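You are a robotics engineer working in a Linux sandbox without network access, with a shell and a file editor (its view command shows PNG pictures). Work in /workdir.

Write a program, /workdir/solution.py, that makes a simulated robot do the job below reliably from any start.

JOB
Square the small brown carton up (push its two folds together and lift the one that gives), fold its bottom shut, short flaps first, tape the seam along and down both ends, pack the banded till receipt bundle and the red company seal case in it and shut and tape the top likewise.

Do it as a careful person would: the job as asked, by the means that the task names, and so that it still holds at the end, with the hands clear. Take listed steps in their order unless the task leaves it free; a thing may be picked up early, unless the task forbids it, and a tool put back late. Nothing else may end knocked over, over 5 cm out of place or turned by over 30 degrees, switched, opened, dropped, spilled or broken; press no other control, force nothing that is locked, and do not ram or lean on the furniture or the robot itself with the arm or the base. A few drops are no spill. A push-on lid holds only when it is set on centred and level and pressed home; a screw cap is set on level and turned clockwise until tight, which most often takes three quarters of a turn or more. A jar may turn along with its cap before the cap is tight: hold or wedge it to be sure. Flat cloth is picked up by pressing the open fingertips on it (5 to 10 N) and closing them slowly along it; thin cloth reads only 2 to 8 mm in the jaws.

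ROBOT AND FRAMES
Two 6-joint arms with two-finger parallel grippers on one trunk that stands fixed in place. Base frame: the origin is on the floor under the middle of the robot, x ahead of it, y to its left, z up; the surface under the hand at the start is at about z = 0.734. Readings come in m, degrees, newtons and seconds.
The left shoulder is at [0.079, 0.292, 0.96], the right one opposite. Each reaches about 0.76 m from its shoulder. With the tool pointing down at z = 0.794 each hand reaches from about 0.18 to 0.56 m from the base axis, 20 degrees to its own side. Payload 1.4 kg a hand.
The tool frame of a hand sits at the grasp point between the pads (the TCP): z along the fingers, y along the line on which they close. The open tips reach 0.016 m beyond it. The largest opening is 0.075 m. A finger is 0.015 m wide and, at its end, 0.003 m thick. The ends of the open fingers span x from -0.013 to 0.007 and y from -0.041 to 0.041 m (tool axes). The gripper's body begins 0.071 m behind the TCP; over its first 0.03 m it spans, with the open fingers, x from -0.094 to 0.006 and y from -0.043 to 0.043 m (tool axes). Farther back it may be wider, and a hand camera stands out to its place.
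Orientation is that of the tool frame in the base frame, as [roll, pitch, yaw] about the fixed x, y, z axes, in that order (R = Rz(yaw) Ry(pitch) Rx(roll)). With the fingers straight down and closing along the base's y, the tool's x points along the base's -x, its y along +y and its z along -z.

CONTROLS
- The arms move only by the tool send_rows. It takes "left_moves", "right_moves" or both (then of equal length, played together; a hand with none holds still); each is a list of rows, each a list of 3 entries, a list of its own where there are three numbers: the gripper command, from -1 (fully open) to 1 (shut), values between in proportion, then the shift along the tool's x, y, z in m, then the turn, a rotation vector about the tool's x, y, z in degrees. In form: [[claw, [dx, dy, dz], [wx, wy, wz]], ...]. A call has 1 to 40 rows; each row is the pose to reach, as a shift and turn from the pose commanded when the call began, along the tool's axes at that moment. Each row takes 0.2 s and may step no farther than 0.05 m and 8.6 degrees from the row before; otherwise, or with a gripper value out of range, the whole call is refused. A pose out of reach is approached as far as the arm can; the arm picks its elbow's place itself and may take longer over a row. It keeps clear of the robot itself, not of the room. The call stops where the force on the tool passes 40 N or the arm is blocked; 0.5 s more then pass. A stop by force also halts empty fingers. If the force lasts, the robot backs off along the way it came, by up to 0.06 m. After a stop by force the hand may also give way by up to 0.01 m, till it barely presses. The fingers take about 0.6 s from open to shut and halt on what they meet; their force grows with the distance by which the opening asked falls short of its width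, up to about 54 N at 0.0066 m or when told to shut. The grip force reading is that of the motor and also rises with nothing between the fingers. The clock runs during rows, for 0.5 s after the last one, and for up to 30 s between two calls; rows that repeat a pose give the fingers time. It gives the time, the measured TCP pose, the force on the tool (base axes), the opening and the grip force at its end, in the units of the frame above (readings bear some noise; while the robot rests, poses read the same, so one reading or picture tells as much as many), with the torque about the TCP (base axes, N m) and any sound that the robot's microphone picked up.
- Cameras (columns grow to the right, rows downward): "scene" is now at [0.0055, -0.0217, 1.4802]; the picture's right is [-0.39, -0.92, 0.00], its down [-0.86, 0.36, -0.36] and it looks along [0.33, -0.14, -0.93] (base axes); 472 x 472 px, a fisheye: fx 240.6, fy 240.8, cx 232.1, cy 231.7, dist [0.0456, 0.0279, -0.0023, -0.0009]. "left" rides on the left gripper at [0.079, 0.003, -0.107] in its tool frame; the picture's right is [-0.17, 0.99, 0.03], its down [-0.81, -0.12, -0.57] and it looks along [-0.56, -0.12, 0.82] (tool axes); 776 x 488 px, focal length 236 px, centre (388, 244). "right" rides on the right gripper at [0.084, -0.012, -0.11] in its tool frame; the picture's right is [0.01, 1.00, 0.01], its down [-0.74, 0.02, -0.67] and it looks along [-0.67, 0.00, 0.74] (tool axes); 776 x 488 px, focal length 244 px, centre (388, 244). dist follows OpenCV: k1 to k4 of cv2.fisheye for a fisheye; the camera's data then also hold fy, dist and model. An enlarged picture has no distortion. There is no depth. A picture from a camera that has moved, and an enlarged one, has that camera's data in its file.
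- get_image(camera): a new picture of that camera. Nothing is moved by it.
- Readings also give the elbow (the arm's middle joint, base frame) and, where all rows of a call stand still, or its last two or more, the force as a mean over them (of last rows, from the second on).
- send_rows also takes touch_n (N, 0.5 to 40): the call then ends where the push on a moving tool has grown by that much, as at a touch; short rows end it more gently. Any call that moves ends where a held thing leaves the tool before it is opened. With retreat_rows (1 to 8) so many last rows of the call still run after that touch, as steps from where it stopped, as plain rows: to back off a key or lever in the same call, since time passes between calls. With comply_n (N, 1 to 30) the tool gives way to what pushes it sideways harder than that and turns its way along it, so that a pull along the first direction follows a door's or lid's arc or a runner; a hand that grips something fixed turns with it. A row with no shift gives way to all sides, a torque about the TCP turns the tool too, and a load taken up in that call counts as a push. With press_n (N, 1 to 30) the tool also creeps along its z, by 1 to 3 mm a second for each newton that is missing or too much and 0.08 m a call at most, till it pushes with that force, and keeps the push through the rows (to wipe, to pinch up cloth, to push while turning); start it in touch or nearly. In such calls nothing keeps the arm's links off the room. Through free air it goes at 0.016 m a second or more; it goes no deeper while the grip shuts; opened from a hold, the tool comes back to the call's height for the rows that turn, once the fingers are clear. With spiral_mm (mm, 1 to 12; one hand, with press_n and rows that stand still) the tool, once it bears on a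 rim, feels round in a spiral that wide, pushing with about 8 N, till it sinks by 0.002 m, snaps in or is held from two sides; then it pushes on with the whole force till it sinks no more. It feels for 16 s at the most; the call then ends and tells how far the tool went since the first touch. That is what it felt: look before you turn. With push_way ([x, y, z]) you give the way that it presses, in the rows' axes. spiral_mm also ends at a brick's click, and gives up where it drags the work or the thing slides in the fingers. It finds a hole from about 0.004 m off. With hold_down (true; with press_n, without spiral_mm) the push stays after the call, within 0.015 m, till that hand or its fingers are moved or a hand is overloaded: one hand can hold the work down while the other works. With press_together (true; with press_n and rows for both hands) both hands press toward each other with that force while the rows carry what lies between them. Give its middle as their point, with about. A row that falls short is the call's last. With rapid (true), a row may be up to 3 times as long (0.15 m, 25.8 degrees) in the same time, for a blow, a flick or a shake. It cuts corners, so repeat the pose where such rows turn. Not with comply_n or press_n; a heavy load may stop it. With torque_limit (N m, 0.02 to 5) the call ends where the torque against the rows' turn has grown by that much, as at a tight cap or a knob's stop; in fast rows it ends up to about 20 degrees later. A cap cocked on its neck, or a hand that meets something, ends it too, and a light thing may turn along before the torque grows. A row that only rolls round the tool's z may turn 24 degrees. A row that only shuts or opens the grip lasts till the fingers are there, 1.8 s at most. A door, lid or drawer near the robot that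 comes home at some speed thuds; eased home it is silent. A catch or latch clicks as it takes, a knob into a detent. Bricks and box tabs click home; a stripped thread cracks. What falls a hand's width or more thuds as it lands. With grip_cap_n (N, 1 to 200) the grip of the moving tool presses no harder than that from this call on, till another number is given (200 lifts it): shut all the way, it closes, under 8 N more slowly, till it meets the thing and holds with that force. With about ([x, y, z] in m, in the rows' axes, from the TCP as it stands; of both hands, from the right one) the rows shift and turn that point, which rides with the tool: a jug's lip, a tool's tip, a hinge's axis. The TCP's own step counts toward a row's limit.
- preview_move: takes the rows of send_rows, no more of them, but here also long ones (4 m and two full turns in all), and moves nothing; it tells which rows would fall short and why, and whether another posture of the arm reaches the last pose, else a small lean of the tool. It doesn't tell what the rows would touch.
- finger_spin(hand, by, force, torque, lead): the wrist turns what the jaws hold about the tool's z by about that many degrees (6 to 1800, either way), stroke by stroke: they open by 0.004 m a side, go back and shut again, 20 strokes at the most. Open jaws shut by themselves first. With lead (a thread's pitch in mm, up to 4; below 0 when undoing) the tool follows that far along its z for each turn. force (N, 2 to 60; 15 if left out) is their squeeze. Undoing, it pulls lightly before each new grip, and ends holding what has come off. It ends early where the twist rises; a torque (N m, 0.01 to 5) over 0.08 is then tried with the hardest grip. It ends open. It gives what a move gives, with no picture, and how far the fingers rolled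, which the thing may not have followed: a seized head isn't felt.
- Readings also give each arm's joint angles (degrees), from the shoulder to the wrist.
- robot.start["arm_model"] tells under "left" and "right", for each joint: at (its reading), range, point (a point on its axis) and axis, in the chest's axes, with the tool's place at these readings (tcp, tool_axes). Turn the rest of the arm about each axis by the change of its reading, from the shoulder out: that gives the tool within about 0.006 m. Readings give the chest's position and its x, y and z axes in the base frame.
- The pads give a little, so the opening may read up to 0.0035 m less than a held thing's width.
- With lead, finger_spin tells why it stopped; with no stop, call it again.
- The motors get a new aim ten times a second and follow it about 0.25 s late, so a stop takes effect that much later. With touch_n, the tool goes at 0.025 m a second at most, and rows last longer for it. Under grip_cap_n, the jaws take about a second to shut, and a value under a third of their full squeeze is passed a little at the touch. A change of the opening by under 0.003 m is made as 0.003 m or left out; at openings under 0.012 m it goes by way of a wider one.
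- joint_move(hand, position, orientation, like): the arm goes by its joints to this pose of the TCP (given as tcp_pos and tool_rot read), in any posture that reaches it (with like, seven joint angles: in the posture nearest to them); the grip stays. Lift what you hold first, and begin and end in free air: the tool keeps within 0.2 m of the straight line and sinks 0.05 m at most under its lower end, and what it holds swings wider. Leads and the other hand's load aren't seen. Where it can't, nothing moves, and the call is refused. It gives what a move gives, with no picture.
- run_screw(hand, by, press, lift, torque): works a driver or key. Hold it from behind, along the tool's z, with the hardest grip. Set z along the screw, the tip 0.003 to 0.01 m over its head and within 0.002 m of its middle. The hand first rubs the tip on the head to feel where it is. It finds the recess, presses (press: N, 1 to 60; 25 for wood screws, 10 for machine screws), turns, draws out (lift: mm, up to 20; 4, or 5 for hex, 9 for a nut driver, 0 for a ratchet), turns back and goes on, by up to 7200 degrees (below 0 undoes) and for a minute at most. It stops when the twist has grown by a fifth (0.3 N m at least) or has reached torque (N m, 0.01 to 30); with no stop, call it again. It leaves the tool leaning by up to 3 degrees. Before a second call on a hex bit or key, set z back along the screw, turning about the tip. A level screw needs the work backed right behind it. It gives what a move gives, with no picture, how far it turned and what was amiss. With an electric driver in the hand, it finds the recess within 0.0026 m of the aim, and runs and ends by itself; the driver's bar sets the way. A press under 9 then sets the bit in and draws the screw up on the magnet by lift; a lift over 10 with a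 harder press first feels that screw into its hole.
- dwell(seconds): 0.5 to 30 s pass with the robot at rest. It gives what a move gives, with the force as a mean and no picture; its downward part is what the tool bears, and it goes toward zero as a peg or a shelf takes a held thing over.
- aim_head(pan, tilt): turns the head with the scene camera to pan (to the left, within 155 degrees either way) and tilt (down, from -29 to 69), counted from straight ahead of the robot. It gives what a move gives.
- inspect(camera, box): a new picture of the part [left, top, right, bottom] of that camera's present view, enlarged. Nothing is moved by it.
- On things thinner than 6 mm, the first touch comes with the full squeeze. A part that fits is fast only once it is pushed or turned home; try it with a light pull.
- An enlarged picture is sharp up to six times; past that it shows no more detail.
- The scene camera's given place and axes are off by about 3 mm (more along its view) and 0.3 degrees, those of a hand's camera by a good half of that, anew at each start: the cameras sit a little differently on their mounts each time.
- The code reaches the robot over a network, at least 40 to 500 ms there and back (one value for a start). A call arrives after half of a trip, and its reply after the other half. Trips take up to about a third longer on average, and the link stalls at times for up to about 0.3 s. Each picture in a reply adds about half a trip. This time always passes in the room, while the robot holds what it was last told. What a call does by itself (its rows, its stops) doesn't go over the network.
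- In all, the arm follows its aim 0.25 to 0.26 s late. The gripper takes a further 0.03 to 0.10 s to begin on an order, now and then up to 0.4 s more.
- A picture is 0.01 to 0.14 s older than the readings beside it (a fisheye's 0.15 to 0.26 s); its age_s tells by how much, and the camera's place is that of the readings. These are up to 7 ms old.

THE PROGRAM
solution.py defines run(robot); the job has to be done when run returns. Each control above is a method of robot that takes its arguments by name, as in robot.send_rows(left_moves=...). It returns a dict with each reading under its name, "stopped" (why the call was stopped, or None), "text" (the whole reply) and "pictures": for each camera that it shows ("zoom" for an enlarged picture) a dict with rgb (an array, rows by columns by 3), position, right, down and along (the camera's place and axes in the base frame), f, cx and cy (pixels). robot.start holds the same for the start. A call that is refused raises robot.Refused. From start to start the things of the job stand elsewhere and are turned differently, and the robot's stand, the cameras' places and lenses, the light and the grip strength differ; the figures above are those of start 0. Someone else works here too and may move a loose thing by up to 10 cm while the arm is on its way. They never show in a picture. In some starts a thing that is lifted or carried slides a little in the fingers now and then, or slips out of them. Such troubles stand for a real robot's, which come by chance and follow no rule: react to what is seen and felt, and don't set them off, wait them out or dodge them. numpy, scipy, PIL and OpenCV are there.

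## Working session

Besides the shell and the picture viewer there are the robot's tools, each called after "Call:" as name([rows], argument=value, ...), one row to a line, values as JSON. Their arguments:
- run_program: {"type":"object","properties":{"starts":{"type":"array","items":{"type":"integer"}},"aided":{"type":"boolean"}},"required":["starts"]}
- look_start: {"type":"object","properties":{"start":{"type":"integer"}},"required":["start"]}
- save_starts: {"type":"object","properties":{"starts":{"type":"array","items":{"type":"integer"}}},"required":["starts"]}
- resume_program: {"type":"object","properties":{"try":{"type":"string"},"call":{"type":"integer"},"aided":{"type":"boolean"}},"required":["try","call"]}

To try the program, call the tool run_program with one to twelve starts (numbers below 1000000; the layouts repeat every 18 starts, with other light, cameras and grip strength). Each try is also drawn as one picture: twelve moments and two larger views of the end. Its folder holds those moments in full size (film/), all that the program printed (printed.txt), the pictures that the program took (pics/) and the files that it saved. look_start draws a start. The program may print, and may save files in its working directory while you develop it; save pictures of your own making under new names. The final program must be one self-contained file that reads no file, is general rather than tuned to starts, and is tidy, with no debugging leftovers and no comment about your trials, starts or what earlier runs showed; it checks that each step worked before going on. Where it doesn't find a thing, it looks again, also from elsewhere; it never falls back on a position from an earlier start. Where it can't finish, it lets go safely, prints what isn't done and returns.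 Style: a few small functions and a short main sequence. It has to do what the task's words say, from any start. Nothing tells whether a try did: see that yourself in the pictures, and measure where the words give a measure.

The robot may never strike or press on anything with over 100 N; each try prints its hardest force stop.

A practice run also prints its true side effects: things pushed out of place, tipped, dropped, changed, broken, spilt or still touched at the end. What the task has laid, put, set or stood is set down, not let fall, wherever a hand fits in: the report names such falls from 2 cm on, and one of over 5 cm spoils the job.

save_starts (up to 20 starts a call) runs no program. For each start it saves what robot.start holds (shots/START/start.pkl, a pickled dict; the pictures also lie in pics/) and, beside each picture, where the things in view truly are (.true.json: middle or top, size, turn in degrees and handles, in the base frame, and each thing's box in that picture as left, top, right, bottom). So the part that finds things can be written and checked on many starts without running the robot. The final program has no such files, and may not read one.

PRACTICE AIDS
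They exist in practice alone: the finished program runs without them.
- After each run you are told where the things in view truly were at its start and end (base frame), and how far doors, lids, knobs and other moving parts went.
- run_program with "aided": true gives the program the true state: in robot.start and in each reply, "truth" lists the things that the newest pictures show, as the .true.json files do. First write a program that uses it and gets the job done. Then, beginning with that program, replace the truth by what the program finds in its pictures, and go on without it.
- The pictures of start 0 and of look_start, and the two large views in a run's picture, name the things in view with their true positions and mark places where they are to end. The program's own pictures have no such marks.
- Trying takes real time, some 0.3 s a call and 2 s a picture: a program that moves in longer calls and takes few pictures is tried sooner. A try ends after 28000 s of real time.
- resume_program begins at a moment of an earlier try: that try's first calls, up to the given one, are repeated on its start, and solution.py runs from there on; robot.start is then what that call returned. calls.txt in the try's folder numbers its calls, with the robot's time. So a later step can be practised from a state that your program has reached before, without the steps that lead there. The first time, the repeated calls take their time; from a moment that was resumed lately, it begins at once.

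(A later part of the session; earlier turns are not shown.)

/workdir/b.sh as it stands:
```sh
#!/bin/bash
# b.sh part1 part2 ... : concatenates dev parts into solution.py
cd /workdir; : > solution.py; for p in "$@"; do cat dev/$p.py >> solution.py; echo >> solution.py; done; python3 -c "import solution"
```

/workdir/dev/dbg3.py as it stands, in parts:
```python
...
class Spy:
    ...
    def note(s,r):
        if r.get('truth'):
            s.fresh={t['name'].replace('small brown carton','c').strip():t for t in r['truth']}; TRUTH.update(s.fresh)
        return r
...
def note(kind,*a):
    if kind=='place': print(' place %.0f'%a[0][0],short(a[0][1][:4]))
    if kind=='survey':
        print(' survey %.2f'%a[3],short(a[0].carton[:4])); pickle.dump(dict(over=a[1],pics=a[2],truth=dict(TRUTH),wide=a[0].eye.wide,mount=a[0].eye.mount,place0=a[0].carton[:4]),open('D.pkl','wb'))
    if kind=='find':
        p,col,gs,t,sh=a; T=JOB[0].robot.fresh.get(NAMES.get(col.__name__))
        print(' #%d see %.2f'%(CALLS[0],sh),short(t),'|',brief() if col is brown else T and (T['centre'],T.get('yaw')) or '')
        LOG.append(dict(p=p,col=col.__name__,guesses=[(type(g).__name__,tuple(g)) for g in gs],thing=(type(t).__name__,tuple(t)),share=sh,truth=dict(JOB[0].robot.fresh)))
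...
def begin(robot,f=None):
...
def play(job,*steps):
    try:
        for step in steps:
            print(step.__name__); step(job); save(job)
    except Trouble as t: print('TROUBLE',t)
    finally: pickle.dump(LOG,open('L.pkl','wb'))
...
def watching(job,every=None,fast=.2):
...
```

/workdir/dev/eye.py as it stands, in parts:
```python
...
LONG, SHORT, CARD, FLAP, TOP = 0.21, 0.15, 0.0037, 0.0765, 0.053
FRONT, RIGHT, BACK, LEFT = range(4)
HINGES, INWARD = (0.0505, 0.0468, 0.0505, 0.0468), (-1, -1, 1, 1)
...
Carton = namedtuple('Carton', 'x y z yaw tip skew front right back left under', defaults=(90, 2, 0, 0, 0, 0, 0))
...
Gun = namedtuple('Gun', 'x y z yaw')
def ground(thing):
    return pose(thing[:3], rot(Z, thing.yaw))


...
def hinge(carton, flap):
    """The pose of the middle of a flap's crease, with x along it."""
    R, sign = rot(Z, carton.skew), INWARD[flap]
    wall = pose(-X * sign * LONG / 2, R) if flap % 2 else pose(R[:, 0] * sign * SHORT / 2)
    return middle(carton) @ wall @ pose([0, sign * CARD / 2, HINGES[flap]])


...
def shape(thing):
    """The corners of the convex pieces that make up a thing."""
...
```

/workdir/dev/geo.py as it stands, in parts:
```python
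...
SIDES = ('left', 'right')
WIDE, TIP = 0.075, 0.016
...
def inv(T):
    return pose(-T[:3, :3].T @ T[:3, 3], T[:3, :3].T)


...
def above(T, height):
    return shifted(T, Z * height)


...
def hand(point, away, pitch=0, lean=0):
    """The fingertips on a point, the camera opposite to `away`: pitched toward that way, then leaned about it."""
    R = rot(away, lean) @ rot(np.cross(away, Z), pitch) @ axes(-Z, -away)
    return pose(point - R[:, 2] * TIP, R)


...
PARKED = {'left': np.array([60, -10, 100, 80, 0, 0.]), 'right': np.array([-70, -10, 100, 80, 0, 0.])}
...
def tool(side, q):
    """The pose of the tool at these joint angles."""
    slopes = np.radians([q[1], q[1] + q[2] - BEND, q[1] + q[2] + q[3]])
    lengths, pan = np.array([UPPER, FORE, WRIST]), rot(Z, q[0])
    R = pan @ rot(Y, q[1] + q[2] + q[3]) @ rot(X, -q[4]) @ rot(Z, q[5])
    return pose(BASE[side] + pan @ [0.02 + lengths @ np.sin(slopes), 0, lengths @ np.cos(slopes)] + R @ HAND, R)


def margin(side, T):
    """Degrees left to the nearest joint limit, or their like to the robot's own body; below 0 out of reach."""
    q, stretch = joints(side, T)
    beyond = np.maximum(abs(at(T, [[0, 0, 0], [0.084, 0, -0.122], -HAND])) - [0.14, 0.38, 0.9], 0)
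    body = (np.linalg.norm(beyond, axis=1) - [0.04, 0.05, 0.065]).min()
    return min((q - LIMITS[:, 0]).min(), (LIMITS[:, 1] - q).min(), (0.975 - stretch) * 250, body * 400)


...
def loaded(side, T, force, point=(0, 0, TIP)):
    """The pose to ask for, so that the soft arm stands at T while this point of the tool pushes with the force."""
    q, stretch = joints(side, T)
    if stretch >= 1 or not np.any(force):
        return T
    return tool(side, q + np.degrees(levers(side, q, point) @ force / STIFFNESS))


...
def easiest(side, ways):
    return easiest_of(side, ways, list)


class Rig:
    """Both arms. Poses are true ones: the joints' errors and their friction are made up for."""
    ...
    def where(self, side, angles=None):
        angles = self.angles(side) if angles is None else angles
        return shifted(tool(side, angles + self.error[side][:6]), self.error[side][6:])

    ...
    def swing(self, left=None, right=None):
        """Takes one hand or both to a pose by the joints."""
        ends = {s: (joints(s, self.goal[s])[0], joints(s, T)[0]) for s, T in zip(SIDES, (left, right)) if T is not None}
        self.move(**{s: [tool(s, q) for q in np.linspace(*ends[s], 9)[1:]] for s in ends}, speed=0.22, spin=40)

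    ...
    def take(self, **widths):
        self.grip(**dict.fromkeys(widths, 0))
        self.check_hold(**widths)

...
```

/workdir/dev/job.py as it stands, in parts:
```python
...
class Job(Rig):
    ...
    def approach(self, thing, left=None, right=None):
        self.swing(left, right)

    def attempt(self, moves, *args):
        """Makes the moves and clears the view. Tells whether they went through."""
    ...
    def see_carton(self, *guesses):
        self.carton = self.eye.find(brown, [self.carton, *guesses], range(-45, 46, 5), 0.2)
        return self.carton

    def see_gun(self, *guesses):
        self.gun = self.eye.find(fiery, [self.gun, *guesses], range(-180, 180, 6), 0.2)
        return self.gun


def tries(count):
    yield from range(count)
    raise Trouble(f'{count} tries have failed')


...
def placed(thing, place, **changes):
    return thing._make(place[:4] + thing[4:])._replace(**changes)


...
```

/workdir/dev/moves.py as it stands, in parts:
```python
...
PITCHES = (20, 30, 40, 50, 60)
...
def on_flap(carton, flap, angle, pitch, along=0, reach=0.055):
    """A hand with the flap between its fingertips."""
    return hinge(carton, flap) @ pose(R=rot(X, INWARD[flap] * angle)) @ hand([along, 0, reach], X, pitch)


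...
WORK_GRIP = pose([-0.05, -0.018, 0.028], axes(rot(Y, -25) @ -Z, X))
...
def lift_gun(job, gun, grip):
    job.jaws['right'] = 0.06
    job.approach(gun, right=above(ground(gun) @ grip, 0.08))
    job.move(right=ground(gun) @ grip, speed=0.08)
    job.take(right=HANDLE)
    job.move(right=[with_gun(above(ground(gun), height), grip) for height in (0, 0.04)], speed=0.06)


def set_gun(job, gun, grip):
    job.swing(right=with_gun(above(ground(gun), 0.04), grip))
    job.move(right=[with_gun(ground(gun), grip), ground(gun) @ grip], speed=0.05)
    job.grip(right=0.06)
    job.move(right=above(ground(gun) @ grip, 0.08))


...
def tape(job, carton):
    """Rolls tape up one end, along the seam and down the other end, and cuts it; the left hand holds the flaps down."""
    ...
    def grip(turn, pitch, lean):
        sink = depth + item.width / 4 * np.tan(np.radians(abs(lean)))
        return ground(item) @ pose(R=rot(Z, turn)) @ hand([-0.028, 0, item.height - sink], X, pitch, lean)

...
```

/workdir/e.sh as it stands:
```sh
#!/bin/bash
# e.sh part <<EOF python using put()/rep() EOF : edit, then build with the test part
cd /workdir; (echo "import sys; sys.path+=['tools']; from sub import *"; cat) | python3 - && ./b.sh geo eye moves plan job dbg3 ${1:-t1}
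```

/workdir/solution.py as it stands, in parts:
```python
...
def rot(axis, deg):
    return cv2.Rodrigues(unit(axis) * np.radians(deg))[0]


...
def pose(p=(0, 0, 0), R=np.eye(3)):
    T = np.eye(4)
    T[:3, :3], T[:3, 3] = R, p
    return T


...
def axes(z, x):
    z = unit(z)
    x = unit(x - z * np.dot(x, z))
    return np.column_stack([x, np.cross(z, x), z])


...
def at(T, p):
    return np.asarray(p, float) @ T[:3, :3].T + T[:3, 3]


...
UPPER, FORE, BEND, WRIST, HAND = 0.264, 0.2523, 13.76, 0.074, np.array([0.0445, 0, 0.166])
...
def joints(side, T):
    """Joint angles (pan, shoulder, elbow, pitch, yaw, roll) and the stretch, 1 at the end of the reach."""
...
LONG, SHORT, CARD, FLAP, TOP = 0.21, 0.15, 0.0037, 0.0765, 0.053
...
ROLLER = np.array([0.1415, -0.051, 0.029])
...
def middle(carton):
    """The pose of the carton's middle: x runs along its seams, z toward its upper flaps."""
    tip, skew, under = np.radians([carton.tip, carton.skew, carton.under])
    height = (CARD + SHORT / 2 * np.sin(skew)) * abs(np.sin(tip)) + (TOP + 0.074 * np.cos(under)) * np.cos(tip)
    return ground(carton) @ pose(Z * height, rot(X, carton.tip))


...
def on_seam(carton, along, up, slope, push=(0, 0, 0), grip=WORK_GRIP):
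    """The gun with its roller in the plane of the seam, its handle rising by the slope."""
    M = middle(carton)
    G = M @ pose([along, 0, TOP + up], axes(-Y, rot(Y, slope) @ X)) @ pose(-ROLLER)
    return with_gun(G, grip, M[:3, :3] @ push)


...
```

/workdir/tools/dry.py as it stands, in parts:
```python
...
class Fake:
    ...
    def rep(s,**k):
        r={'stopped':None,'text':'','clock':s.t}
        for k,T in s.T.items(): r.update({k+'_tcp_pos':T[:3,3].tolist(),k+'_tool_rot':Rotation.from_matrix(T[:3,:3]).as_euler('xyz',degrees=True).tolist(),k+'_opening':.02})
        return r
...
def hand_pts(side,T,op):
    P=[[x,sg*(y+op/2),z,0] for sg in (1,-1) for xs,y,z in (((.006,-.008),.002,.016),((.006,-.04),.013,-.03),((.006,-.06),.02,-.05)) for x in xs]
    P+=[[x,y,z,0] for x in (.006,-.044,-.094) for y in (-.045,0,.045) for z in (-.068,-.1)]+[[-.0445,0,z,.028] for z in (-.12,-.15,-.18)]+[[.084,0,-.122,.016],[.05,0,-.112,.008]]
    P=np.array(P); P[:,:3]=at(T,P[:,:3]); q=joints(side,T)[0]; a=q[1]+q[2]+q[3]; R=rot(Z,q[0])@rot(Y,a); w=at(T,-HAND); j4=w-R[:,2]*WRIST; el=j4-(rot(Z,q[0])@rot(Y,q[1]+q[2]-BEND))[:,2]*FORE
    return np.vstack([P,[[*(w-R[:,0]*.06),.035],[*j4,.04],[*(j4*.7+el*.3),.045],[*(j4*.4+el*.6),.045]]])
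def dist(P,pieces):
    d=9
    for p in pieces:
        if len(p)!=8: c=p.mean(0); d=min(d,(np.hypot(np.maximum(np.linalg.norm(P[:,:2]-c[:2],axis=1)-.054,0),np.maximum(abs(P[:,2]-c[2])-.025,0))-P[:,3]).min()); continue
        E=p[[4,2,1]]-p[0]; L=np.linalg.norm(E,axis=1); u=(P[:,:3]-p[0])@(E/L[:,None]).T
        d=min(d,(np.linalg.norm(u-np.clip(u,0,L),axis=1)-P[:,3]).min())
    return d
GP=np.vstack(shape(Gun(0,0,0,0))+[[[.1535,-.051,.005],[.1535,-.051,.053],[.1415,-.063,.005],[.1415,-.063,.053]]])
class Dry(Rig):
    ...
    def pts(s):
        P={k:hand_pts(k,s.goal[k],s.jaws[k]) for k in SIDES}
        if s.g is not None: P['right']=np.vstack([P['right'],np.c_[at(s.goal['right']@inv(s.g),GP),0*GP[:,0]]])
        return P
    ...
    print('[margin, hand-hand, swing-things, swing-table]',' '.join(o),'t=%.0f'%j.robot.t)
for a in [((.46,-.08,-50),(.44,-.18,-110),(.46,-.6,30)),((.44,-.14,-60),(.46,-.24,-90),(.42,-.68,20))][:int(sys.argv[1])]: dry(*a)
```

```bash
cd /workdir; tail -1 runs/057_start0/calls.txt; sed -i 's/^for a in \[((.46/if __name__=="__main__":\n  for a in [((.46/' tools/dry.py; cat > tools/dry2.py <<'E'
import sys; sys.path+=['.','tools']
from dry import *
class D2(Dry):
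    def move(s,*a,**k): s.n+=1; super().move(*a,**k)
    def row(s,side,T):
        r=Rig.row(s,side,T); P=s.pts(); L,R=P['left'],P['right']; d=(np.linalg.norm(L[:,None,:3]-R[None,:,:3],axis=2)-L[:,None,3]-R[None,:,3])
        s.b=min(s.b,(round(d.min()*1000),s.n,*map(int,np.unravel_index(d.argmin(),d.shape)))); s.m=min(s.m,(round(margin(side,T)),s.n,side[0])) if s.n>1 else s.m; return r
for x,y in ((.42,-.08),(.46,-.1),(.42,-.16),(.46,-.16)):
  for yaw in (-60,-50,-40):
    o=[]
    for u in (0,90):
        j=D2(Fake()); j.n=0; j.b=j.m=(999,); j.g=WORK_GRIP; tape(j,Carton(x,y,z,yaw,0,90,under=u)); o.append((j.b,j.m))
    print(x,y,yaw,o)
E
python3 tools/dry2.py
```

```text
138 283.4 s inspect
0.42 -0.08 -60 [((-25, 10, 38, 87), (19, 11, 'r')), ((-2, 10, 38, 89), (-2, 11, 'r'))]Traceback (most recent call last):
  File "/workdir/tools/dry2.py", line 12, in <module>
    j=D2(Fake()); j.n=0; j.b=j.m=(999,); j.g=WORK_GRIP; tape(j,Carton(x,y,z,yaw,0,90,under=u)); o.append((j.b,j.m))
                                                        ~~~~^^^^^^^^^^^^^^^^^^^^^^^^^^^^^^^^^^
  File "/workdir/solution.py", line 830, in tape
    roll((-0.119, -0.01, 42), (-0.119, -0.06, 42), push=4.5 * X)
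    ~~~~^^^^^^^^^^^^^^^^^^^^^^^^^^^^^^^^^^^^^^^^^^^^^^^^^^^^^^^^
  File "/workdir/solution.py", line 814, in roll
    job.move(right=[on_seam(carton, *station, push) for station in stations], speed=speed)
    ~~~~~~~~^^^^^^^^^^^^^^^^^^^^^^^^^^^^^^^^^^^^^^^^^^^^^^^^^^^^^^^^^^^^^^^^^^^^^^^^^^^^^^
  File "/workdir/tools/dry2.py", line 4, in move
    def move(s,*a,**k): s.n+=1; super().move(*a,**k)
                                ~~~~~~~~~~~~^^^^^^^^
  File "/workdir/solution.py", line 222, in move
    raise Trouble('a place is out of reach')
solution.Trouble: a place is out of reach
```

```bash
cd /workdir && python3 - <<'E'
from solution import *
np.set_printoptions(precision=2,suppress=True)
for x,y in ((.42,-.08),(.46,-.1),(.42,-.16),(.46,-.16)):
  for yaw in (-60,-50,-40):
    c=Carton(x,y,.73,yaw,0,90,under=90); G=middle(c)@pose([-.119,0,TOP-.06],axes(-Y,rot(Y,42)@X))@pose(-ROLLER); T=G@WORK_GRIP
    print(x,y,yaw,joints('right',T)[0].round(),at(T,-HAND),at(G,[-.1535,-.018,.029]),round(margin('right',T)),round(margin('right',on_seam(c,-.119,-.06,42,4.5*X))))
E
```

```text
0.42 -0.08 -60 [ 79.  34. 101.  -7. -63. -16.] [0.15 0.13 1.  ] [0.26 0.19 1.  ] -2 4
0.42 -0.08 -50 [ 82.  24. 119. -22. -57. -24.] [0.11 0.08 1.  ] [0.22 0.16 1.  ] -8 -2
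0.42 -0.08 -40 [ 85.  14. 135. -33. -51. -30.] [0.09 0.03 1.  ] [0.18 0.12 1.  ] -11 -5
0.46 -0.1 -60 [ 73.  32. 106. -16. -58. -23.] [0.19 0.11 1.  ] [0.3  0.17 1.  ] 14 18
0.46 -0.1 -50 [ 76.  22. 123. -29. -51. -29.] [0.15 0.06 1.  ] [0.26 0.14 1.  ] 7 11
0.46 -0.1 -40 [ 77.  12. 139. -38. -44. -34.] [0.13 0.01 1.  ] [0.22 0.1  1.  ] 4 8
0.42 -0.16 -60 [ 76.  20. 124. -19. -61. -19.] [0.15 0.05 1.  ] [0.26 0.11 1.  ] -2 2
0.42 -0.16 -50 [ 80.  10. 139. -30. -55. -25.] [0.11 0.   1.  ] [0.22 0.08 1.  ] -8 -3
0.42 -0.16 -40 [ 83.  -1. 154. -37. -49. -31.] [ 0.09 -0.05  1.  ] [0.18 0.04 1.  ] -11 -6
0.46 -0.16 -60 [ 70.  22. 122. -24. -56. -25.] [0.19 0.05 1.  ] [0.3  0.11 1.  ] 14 16
0.46 -0.16 -50 [ 73.  12. 138. -35. -49. -31.] [0.15 0.   1.  ] [0.26 0.08 1.  ] 7 10
0.46 -0.16 -40 [ 74.   1. 153. -42. -41. -36.] [ 0.13 -0.05  1.  ] [0.22 0.04 1.  ] 4 8
```

```bash
cd /workdir && ./e.sh <<'E'
rep('geo','[0.04, 0.05, 0.065]','[0.04, 0.035, 0.065]')
E
python3 tools/dry2.py; python3 - <<'E'
import sys; sys.path+=['.','tools']
from dry import *
print(len(hand_pts('left',tool('left',PARKED['left']),0)),len(GP))
E
python3 tools/easemap.py -40 -50
```

```text
0.42 -0.08 -60 [((-25, 10, 38, 87), (25, 10, 'r')), ((-2, 10, 38, 89), (4, 11, 'r'))]
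0.42 -0.08 -50 [((18, 10, 38, 87), (22, 11, 'r')), ((31, 9, 6, 95), (-2, 11, 'r'))]
0.42 -0.08 -40 [((31, 9, 6, 95), (21, 11, 'r')), ((31, 9, 6, 95), (-5, 11, 'r'))]
0.46 -0.1 -60 [((-27, 10, 38, 89), (14, 14, 'l')), ((-20, 10, 38, 89), (19, 11, 'r'))]
0.46 -0.1 -50 [((17, 10, 38, 89), (11, 14, 'l')), ((21, 10, 38, 89), (13, 11, 'r'))]
0.46 -0.1 -40 [((30, 9, 6, 95), (12, 5, 'r')), ((31, 9, 6, 95), (10, 11, 'r'))]
0.42 -0.16 -60 [((-5, 10, 38, 87), (22, 14, 'l')), ((12, 10, 38, 87), (4, 11, 'r'))]
0.42 -0.16 -50 [((30, 9, 6, 95), (17, 14, 'l')), ((30, 9, 6, 95), (-2, 11, 'r'))]
0.42 -0.16 -40 [((30, 9, 6, 95), (21, 5, 'r')), ((31, 9, 6, 95), (-5, 11, 'r'))]
0.46 -0.16 -60 [((-16, 10, 38, 87), (29, 14, 'l')), ((-9, 10, 38, 87), (19, 11, 'r'))]
0.46 -0.16 -50 [((25, 10, 38, 87), (23, 5, 'r')), ((30, 9, 6, 95), (13, 11, 'r'))]
0.46 -0.16 -40 [((30, 9, 6, 95), (7, 5, 'r')), ((30, 9, 6, 95), (10, 11, 'r'))]
39 60
yaw -40 pack tape(bottom,top) crease foldS foldL true
0.38 -0.08   10         22         -1r11B     11          8         10         21      
0.38 -0.15   10         10         -2r11B     11          4l3J4     10         19      
0.38 -0.22   10          1l2B      -2r11B      6l2B     -15l3B      11         14      
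0.44 -0.08   10         16          7r11B     10         10         10         18      
0.44 -0.15   10         14          6r11B     14         -5l3J4     10         13      
0.44 -0.22    1l5B       3r5B       5r11B      0l1B     -29l3B      10         13      
0.50 -0.08   10         -2r5B      16         13          1r1B      10         11      
0.50 -0.15    6l5B      -6r5B      12         10        -19l3B      10         13      
0.50 -0.22  -17l5B     -16r5B       2r5B     -10l1B     -44l3B      10         -3l1B   
yaw -50 pack tape(bottom,top) crease foldS foldL true
0.38 -0.08   10         18         -1r11B     12         10         10         10      
0.38 -0.15   10         10         -1r11B     11          8         10         10      
0.38 -0.22   10         10         -2r11B     11        -11l3B      10         19      
0.44 -0.08   10         21         10         12          9         10         24      
0.44 -0.15   10         11          9         11          0l3J4     10         12      
0.44 -0.22   -1l5B      19          8         10        -25l3B      10          9      
0.50 -0.08   10         13         11         13          9         11         16      
0.50 -0.15    0l5B       9         23         11        -16l3B       6l1B       9      
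0.50 -0.22  -21l5B       0r5B      21         -2l1B     -41l3B      -6l1B      -8l1B   
```

```bash
cd /workdir && cat > tools/dry3.py <<'E'
import sys; sys.path+=['.','tools']
from dry import *
for hov in ((.15,.02,75),(.15,.02,90),(.17,0,85),(.15,.07,75),(.13,.1,70)):
 for lift in (.04,.15):
  o=[]
  for (x,y,yaw),gs in (((.46,-.08,-50),(.46,-.6,30)),((.42,-.16,-45),(.42,-.68,15)),((.46,-.12,-40),(.42,-.56,40))):
    for u in (0,90):
        c=Carton(x,y,z,yaw,0,90,45,90,45,90,u); A=above(ground(Gun(*gs[:2],z,gs[2])),lift)@WORK_GRIP; B=on_seam(c,*hov); d=[]
        for q in np.linspace(joints('right',A)[0],joints('right',B)[0],30):
            T=tool('right',q); P=np.vstack([hand_pts('right',T,0),np.c_[at(T@inv(WORK_GRIP),GP),0*GP[:,0]]]); d.append((dist(P,shape(c)),(P[:,2]-P[:,3]).min()-z))
        d=np.array(d); o.append('%3d@%2d t%3d m%3d'%(d[:,0].min()*1000,d[:,0].argmin(),d[:,1].min()*1000,min(margin('right',A),margin('right',B))))
  print(hov,lift,*o,sep=' | ')
E
python3 tools/dry3.py
```

```text
(0.15, 0.02, 75) | 0.04 |   5@21 t 45 m 21 |   1@21 t 45 m 21 |   0@18 t 45 m 16 |   0@18 t 45 m 16 |   0@17 t 45 m 31 |   0@18 t 45 m 31
(0.15, 0.02, 75) | 0.15 |   0@20 t141 m 10 |   5@22 t 84 m 10 |   0@18 t154 m  8 |   0@24 t 96 m  8 |   0@15 t138 m 16 |   0@19 t 82 m 16
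(0.15, 0.02, 90) | 0.04 |  13@23 t 45 m 21 |  11@22 t 45 m 21 |   0@21 t 45 m 16 |   0@22 t 45 m 16 |   0@24 t 45 m  3 |   0@18 t 45 m 24
(0.15, 0.02, 90) | 0.15 |  11@22 t154 m 10 |  16@24 t105 m 10 |   0@23 t154 m  8 |   4@24 t110 m  8 |   0@19 t154 m  3 |   0@22 t103 m 16
(0.17, 0, 85) | 0.04 |  23@21 t 45 m 21 |  18@21 t 45 m 21 |   4@21 t 45 m 16 |   0@21 t 45 m 16 |   9@23 t 45 m 12 |   2@18 t 45 m 31
(0.17, 0, 85) | 0.15 |  16@21 t144 m 10 |  19@21 t 82 m 10 |   0@22 t153 m  8 |   4@22 t 87 m  8 |   0@19 t141 m 12 |   0@19 t 80 m 16
(0.15, 0.07, 75) | 0.04 |  11@21 t 45 m 21 |  12@20 t 45 m 21 |   0@21 t 45 m 16 |   7@23 t 45 m 16 |   3@18 t 45 m 13 |   0@17 t 45 m 31
(0.15, 0.07, 75) | 0.15 |  13@20 t154 m 10 |  25@23 t123 m 10 |  10@24 t154 m  8 |   8@22 t138 m  8 |   0@18 t154 m 13 |   1@22 t121 m 16
(0.13, 0.1, 70) | 0.04 |   3@20 t 45 m 21 |   7@19 t 45 m 21 |   0@19 t 45 m 16 |   9@23 t 45 m 16 |   0@16 t 45 m 16 |   0@14 t 45 m 31
(0.13, 0.1, 70) | 0.15 |  14@18 t154 m 10 |  13@23 t135 m 10 |   6@23 t154 m  8 |   0@22 t154 m  8 |   0@19 t154 m 16 |   3@24 t133 m 16
```

```bash
cd /workdir && sed -i "s/for q in np.linspace(joints('right',A)\[0\],joints('right',B)\[0\],30):/qb=joints('right',B)[0]; qw=qb-[lift2,0,0,0,0,0]\n        for q in [*np.linspace(joints('right',A)[0],qw,20),*np.linspace(qw,qb,10)]:/; s/ for lift in (.04,.15):/ for lift,lift2 in ((.04,20),(.04,35)):/; s/,(.15,.07,75),(.13,.1,70)//" tools/dry3.py && python3 tools/dry3.py
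```

```text
(0.15, 0.02, 75) | 0.04 |  37@29 t 45 m 21 |  37@29 t 45 m 21 |  37@29 t 45 m 16 |  37@29 t 45 m 16 |  37@29 t 45 m 31 |  37@29 t 45 m 31
(0.15, 0.02, 75) | 0.04 |  37@29 t 45 m 21 |  37@29 t 45 m 21 |  37@29 t 45 m 16 |  37@29 t 45 m 16 |  37@29 t 45 m 31 |  37@29 t 45 m 31
(0.15, 0.02, 90) | 0.04 |  39@29 t 45 m 21 |  39@29 t 45 m 21 |  39@29 t 45 m 16 |  39@29 t 45 m 16 |  39@29 t 45 m  3 |  39@29 t 45 m 24
(0.15, 0.02, 90) | 0.04 |  39@29 t 45 m 21 |  39@29 t 45 m 21 |  39@29 t 45 m 16 |  39@29 t 45 m 16 |  39@29 t 45 m  3 |  39@29 t 45 m 24
(0.17, 0, 85) | 0.04 |  49@29 t 45 m 21 |  49@29 t 45 m 21 |  49@29 t 45 m 16 |  49@29 t 45 m 16 |  49@29 t 45 m 12 |  49@29 t 45 m 31
(0.17, 0, 85) | 0.04 |  49@29 t 45 m 21 |  49@29 t 45 m 21 |  49@29 t 45 m 16 |  49@29 t 45 m 16 |  49@29 t 45 m 12 |  49@29 t 45 m 31
```

```bash
cd /workdir && cat > dev/t1.py <<'E'
def run(robot):
    job=begin(robot,'057_start0/S129.pkl'); CALLS[0]=141; watching(job,None,.055)
    play(job,fold_short_flaps,fold_long_flaps,tape_seam)
E
./e.sh <<'E'
rep('moves','''    job.approach(carton, before, on_seam(carton, 0.15, 0.02, 75))
''','''    ready = on_seam(carton, 0.15, 0.02, 75)
    aside = tool('right', joints('right', ready)[0] - [30, 0, 0, 0, 0, 0])
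    job.swing(right=aside)
    job.approach(carton, before, ready)
''','''    job.move(left=[beside, after])
''','''    job.move(left=[beside, after])
    job.swing(right=aside)
''')
rep('plan','Carton(0.44, -0.1, carton.z, -50, 0, 90), (-10, 0, 10)','Carton(0.44, -0.1, carton.z, -45, 0, 90), (-5, 0, 5)')
put('job','''
def with_flaps(carton, flaps, angle):
    return carton._replace(**{carton._fields[6 + flap]: angle for flap in flaps})


def fold_flaps(job, flaps, push_to, rest):
    for flap in flaps:
        for _ in tries(3):
            if job.attempt(crease, job.see_carton(), flap):
                break
        job.carton = with_flaps(job.carton, [flap], 20)
    for _ in tries(4):
        carton = job.see_carton(with_flaps(job.carton, flaps, rest))
        if all(carton[6 + flap] > 0.75 * rest for flap in flaps):
            return
        job.attempt(fold, carton, flaps, push_to)


def fold_short_flaps(job):
    fold_flaps(job, (LEFT, RIGHT), 170, 90)


def fold_long_flaps(job):
    fold_flaps(job, (BACK, FRONT), 90, 46)


def use_gun(job):
    lift_gun(job, job.gun, WORK_GRIP)
    tape(job, job.carton)
    set_gun(job, job.gun_stand, WORK_GRIP)


def tape_seam(job):
    for _ in tries(2):
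        job.see_gun(job.gun_stand)
        job.attempt(use_gun)
        if job.see_carton(with_flaps(job.carton, range(4), 90)).back > 80:
            return
''')
E
```

```text
(no output)
```

Call:
resume_program(try="057_start0", call=138, aided=true)

```text
start 0: the program ran to its end; ended at 485 s after 69 calls; force stops 0; side effects: none; picture: runs/058_start0/film.png
truly, at the start (base frame, m): small brown carton middle [0.494, -0.112, 0.736], turned -79.0 degrees; banded till receipt bundle middle [0.491, 0.178, 0.761], turned 153.0 degrees; small brown carton inside top [0.45, -0.12, 0.813], turned -79.0 degrees; red company seal case middle [0.581, 0.116, 0.753], turned -116.0 degrees; outgoing goods tray middle [0.558, 0.192, 0.741], turned -117.0 degrees; small brown carton left bottom flap middle [0.405, -0.098, 0.742], turned to 0.0 degrees (shut 90.0, open 0.0); small brown carton front bottom flap middle [0.406, -0.128, 0.736], turned to 0.0 degrees (shut 90.0, open 0.0); small brown carton back bottom flap middle [0.434, -0.276, 0.745], turned to 0.0 degrees (shut 90.0, open 0.0); small brown carton left wall middle [0.488, -0.082, 0.742], turned to 2.0 degrees (shut 90.0, open 0.0); small brown carton back wall middle [0.521, -0.259, 0.745], turned to 178.0 degrees (shut 90.0, open 0.0); small brown carton left top flap middle [0.572, -0.067, 0.742], turned to 0.0 degrees (shut 90.0, open 0.0); small brown carton front top flap middle [0.581, -0.095, 0.736], turned to 0.0 degrees (shut 90.0, open 0.0); small brown carton back top flap middle [0.609, -0.243, 0.745], turned to 0.0 degrees (shut 90.0, open 0.0); red tape gun middle [0.486, -0.45, 0.763], turned 31.0 degrees
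truly, at the end (base frame, m): small brown carton middle [0.37, -0.038, 0.86], turned -84.0 degrees; banded till receipt bundle middle [0.491, 0.178, 0.761], turned 153.0 degrees; small brown carton inside top [0.442, -0.03, 0.911], turned -84.0 degrees; red company seal case middle [0.581, 0.116, 0.753], turned -116.0 degrees; red tape gun middle [0.434, -0.63, 0.763], turned 19.0 degrees
truly, parts that move: small brown carton left bottom flap turns from 90 (shut) to 0 (open) degrees: 0 at the start, -0.4 to 141.7 on the way, 77.5 at the end; small brown carton front bottom flap turns from 90 (shut) to 0 (open) degrees: 0 at the start, -1.5 to 13.4 on the way, 6.2 at the end; small brown carton back bottom flap turns from 90 (shut) to 0 (open) degrees: 0 at the start, -14.1 to 15.8 on the way, 6.2 at the end; small brown carton left wall turns from 90 (shut) to 0 (open) degrees: 2 at the start, 2 to 135 on the way, 88.6 at the end; small brown carton back wall turns from 90 (shut) to 0 (open) degrees: 178 at the start, 45 to 178 on the way, 91.4 at the end; small brown carton left top flap turns from 90 (shut) to 0 (open) degrees: 0 at the start, -1.4 to 0 on the way, -1 at the end; small brown carton front top flap turns from 90 (shut) to 0 (open) degrees: 0 at the start, -0.8 to 2.8 on the way, 1.3 at the end; small brown carton back top flap turns from 90 (shut) to 0 (open) degrees: 0 at the start, -1.4 to 1.4 on the way, 1.4 at the end
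fold_short_flaps
 #142 see 0.79 (0.450 -0.101 0.733 -50 0 89 -0 1 -4 0 0) | 
 #150 see 0.81 (0.450 -0.094 0.733 -48 0 86 -0 0 -5 19 0) | 
 #158 see 0.85 (0.448 -0.096 0.733 -47 0 84 0 19 -5 19 0) | 
    l e[ 29 -34  13] F[-1  2  1] r e[-20  20  -1] F[11  6  4] op 0.0 0.0 BBF=-8 LBF=142 RBF=156 RW=87 [ 0.452 -0.097  0.861] y-47.0 t90 
 #165 see 0.81 (0.447 -0.094 0.733 -47 0 87 -1 90 -6 85 0) | 
 saved 165 t=358
fold_long_flaps
 #166 see 0.83 (0.448 -0.094 0.733 -47 0 87 -2 89 -6 78 0) | 
 #174 see 0.80 (0.455 -0.109 0.733 -45 0 87 -1 86 7 73 0) | 
 #182 see 0.82 (0.458 -0.112 0.733 -44 0 88 7 86 7 72 0) | FBF=7
    l e[55 14 43] F[12  1  7] r e[-21 -14  -9] F[-10  -7   1] op 0.0 0.0 BBF=16 FBF=10 LBF=78 RBF=84 RW=89 [ 0.471 -0.117  0.861] y-51.0 t90 
 #189 see 0.86 (0.448 -0.112 0.733 -55 0 88 7 83 8 71 0) | FBF=7
    l e[57 10 39] F[11  1  5] r e[-21 -11  -7] F[-6 -5  2] op 0.0 0.0 BBF=16 FBF=10 LBF=78 RBF=84 RW=89 [ 0.459 -0.115  0.861] y-59.0 t90 
 #196 see 0.90 (0.440 -0.088 0.733 -68 0 88 5 83 9 71 0) | 
    l e[53  6 39] F[14  0  7] r e[-26  -9  -9] F[-13  -6   0] op 0.0 0.0 BBF=16 FBF=11 LBF=78 RBF=83 RW=89 [ 0.446 -0.089  0.861] y-69.0 t90 
 #203 see 0.79 (0.455 -0.030 0.733 -84 0 89 -7 82 15 69 0) | 
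fold: a place is out of reach
TROUBLE 4 tries have failed
```

```bash
cd /workdir; ./e.sh <<'E'
put('moves','''
def crease(job, carton, place, flap):
    """Takes a flap, draws the carton to its place and leans the flap inward, which breaks its crease."""
    side, first, there = SIDES[flap % 2], carton[6 + flap], placed(carton, place)
    stations = [(carton, first, 0.125), (carton, first, 0.055), *((there, a, 0.055) for a in (first, 15, 30, 46, 33, 20)),
                (there, 20, 0.11), (there, 0, 0.125)]
    way = easiest(side, ([on_flap(state, flap, angle, pitch, -0.02, reach) for state, angle, reach in stations]
                         for pitch in PITCHES))
    job.jaws[side] = 0.05
    job.approach(carton, **{side: way[0]})
    job.move(**{side: way[1]}, speed=0.08)
    job.take(**{side: CARD})
    job.move(**{side: way[2:-2]}, speed=0.08, spin=20)
    job.grip(**{side: 0.035})
    job.move(**{side: way[-2:]})


def against_flap(side, carton, flap, angle, force=0, up=0):
    """The shut fingertips on the outer face of a flap. Deep in the carton the hand has to be nearly upright."""
    H, R = hinge(carton, flap), rot(X, INWARD[flap] * angle)
    inward, reach = -INWARD[flap] * R[:, 1], np.interp(angle, [50, 150], [0.06, 0.035])
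    point = R[:, 2] * reach - inward * 0.003 + [-0.022, 0, up]
    lean = INWARD[flap] * np.interp(angle, [20, 90, 160], [-45, -25, -4])
    T, = easiest(side, ([H @ hand(point, X, pitch, lean)] for pitch in range(6, 7 if angle > 100 else 61, 4)))
    return loaded(side, T, H[:3, :3] @ inward * force)


def fold(job, carton, flaps, angle):
    """Pushes two facing flaps in at once, so that the two pushes cancel."""
    def hands(*how):
        return [against_flap(side, carton, flap, *how) for side, flap in zip(SIDES, flaps)]

    job.jaws.update(left=0, right=0)
    job.approach(carton, *hands(-10, 0, 0.07))
    job.move(*zip(hands(-10), hands(15)), speed=0.1)
    job.move(*zip(*(hands(a, np.interp(a, [30, 130, 165], [3, 5, 8])) for a in np.linspace(30, angle, 9))), speed=0.05)
    note('tips', job, hands(angle), carton)
    job.move(*zip(*(hands(a) for a in np.linspace(angle, 30, 6)), hands(10, 0, 0.07)), speed=0.1)
''')
rep('moves',"for ends in ((carton, twisted), (twisted, place)) for","for ends in pairwise((carton, twisted, place, twisted, place)) for")
rep('geo','combinations, product','combinations, pairwise, product')
rep('job','job.see_carton(), flap)','job.see_carton(), job.standing, flap)','''def placed(thing, place, **changes):
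    return thing._make(place[:4] + thing[4:])._replace(**changes)


''','','170, 90','165, 90')
rep('eye','def block(','''def placed(thing, place, **changes):
    return thing._make(place[:4] + thing[4:])._replace(**changes)


def block(''')
rep('plan','crease(job, carton, flap)','crease(job, carton, place, flap)','170)','165)')
rep('dbg3',"    if kind=='survey':","    if kind=='tips' and isinstance(a[0],Job): print('   tips',*[(at(inv(middle(a[2]))@a[0].where(s),Z*TIP)*1000).round() for s in SIDES],'aim',(at(inv(middle(a[2]))@a[1][0],Z*TIP)*1000).round())\n    if kind=='survey':")
E
python3 -V
```

```text
Python 3.13.15
```

Call:
resume_program(try="057_start0", call=138, aided=true)

```text
start 0: the program ran to its end; ended at 513 s after 77 calls; force stops 0; side effects: returns gun on the floor; picture: runs/059_start0/film.png
truly, at the start (base frame, m): small brown carton middle [0.494, -0.112, 0.736], turned -79.0 degrees; banded till receipt bundle middle [0.491, 0.178, 0.761], turned 153.0 degrees; small brown carton inside top [0.45, -0.12, 0.813], turned -79.0 degrees; red company seal case middle [0.581, 0.116, 0.753], turned -116.0 degrees; outgoing goods tray middle [0.558, 0.192, 0.741], turned -117.0 degrees; small brown carton left bottom flap middle [0.405, -0.098, 0.742], turned to 0.0 degrees (shut 90.0, open 0.0); small brown carton front bottom flap middle [0.406, -0.128, 0.736], turned to 0.0 degrees (shut 90.0, open 0.0); small brown carton back bottom flap middle [0.434, -0.276, 0.745], turned to 0.0 degrees (shut 90.0, open 0.0); small brown carton left wall middle [0.488, -0.082, 0.742], turned to 2.0 degrees (shut 90.0, open 0.0); small brown carton back wall middle [0.521, -0.259, 0.745], turned to 178.0 degrees (shut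 90.0, open 0.0); small brown carton left top flap middle [0.572, -0.067, 0.742], turned to 0.0 degrees (shut 90.0, open 0.0); small brown carton front top flap middle [0.581, -0.095, 0.736], turned to 0.0 degrees (shut 90.0, open 0.0); small brown carton back top flap middle [0.609, -0.243, 0.745], turned to 0.0 degrees (shut 90.0, open 0.0); red tape gun middle [0.486, -0.45, 0.763], turned 31.0 degrees
truly, at the end (base frame, m): small brown carton middle [0.408, -0.149, 0.861], turned -46.0 degrees; banded till receipt bundle middle [0.491, 0.178, 0.761], turned 153.0 degrees; small brown carton inside top [0.463, -0.095, 0.905], turned -46.0 degrees; red company seal case middle [0.581, 0.116, 0.753], turned -116.0 degrees
truly, parts that move: small brown carton left bottom flap turns from 90 (shut) to 0 (open) degrees: 0 at the start, -0.3 to 161.3 on the way, 91.9 at the end; small brown carton front bottom flap turns from 90 (shut) to 0 (open) degrees: 0 at the start, -1.4 to 90.5 on the way, 90.5 at the end; small brown carton back bottom flap turns from 90 (shut) to 0 (open) degrees: 0 at the start, -7.6 to 90.3 on the way, 90.3 at the end; small brown carton left wall turns from 90 (shut) to 0 (open) degrees: 2 at the start, 2 to 89.8 on the way, 87.5 at the end; small brown carton back wall turns from 90 (shut) to 0 (open) degrees: 178 at the start, 90.2 to 178 on the way, 92.5 at the end; small brown carton left top flap turns from 90 (shut) to 0 (open) degrees: 0 at the start, -1.3 to 0 on the way, -1.3 at the end; small brown carton front top flap turns from 90 (shut) to 0 (open) degrees: 0 at the start, -1.2 to 1 on the way, 0.8 at the end; small brown carton back top flap turns from 90 (shut) to 0 (open) degrees: 0 at the start, 0 to 2.8 on the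 way, 0.9 at the end
fold_short_flaps
 #142 see 0.79 (0.450 -0.101 0.733 -50 0 89 -0 1 -4 1 0) | 
 #150 see 0.80 (0.458 -0.094 0.733 -49 0 87 0 1 -5 19 0) | 
 #158 see 0.85 (0.456 -0.103 0.733 -48 0 84 -0 19 -5 19 0) | 
    l e[ 41 -45   8] F[-3  3 -2] r e[-32  34  -5] F[11 10  3] op 0.0 0.0 BBF=-8 LBF=161 RBF=160 RW=87 [ 0.457 -0.105  0.861] y-51.0 t90 
   tips [-97. -19.   9.] [ 92. -26.   6.] aim [-97. -23.  14.]
 #165 see 0.80 (0.449 -0.102 0.733 -52 0 87 -2 89 -6 88 0) | 
 saved 165 t=360
fold_long_flaps
 #166 see 0.80 (0.449 -0.103 0.733 -52 0 87 -1 89 -6 87 0) | 
 #174 see 0.84 (0.458 -0.103 0.733 -50 0 87 -1 88 19 87 0) | 
 #182 see 0.83 (0.461 -0.105 0.733 -50 0 87 17 88 19 88 0) | 
    l e[  6 -14  27] F[ 9 -5  6] r e[18 12 21] F[-5 -2  3] op 0.0 0.0 BBF=88 FBF=81 LBF=91 RBF=90 RW=87 [ 0.461 -0.104  0.861] y-50.0 t90 
   tips [-16.  23.  55.] [-26. -20.  57.] aim [-17.  27.  53.]
 #189 see 0.93 (0.457 -0.102 0.733 -50 0 86 40 86 45 88 0) | 
 saved 189 t=434
tape_seam
 #190 see 0.66 (0.432 -0.627 0.733 19) | ([0.434, -0.63, 0.763], 19.0)
    l e[ 52 -63  78] F[ 0  0 16] op 74.6 BBF=90 FBF=90 LBF=91 RBF=90 RW=88 [ 0.46  -0.106  0.861] y-49.0 t90 
    r e[ 24 -34 -20] F[  1  -4 -10] op 21.8 BBF=90 FBF=90 LBF=91 RBF=90 RW=88 [ 0.46  -0.106  0.861] y-49.0 t90 heard: rip, rip
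    r e[ 1 -1  8] F[ 8 -1  6] op 21.8 BBF=90 FBF=90 LBF=91 RBF=90 RW=88 [ 0.46  -0.106  0.861] y-49.0 t90 heard: rip, rip
    r e[-1  1  0] F[0 0 0] op 21.8 BBF=90 FBF=90 LBF=91 RBF=90 RW=88 [ 0.458 -0.104  0.861] y-49.0 t90 heard: rip, rip, rip, rip, rip, rip, ripheard: rip
use_gun: right hand out of reach, approached as far as the arm can: row 6 (row 6: the arm would meet the other arm; short by 0.004 m and 0.0 degrees)
 #215 see 0.94 (0.462 -0.095 0.733 -46 0 87 82 86 90 90 0) | 
 saved 215 t=513
```

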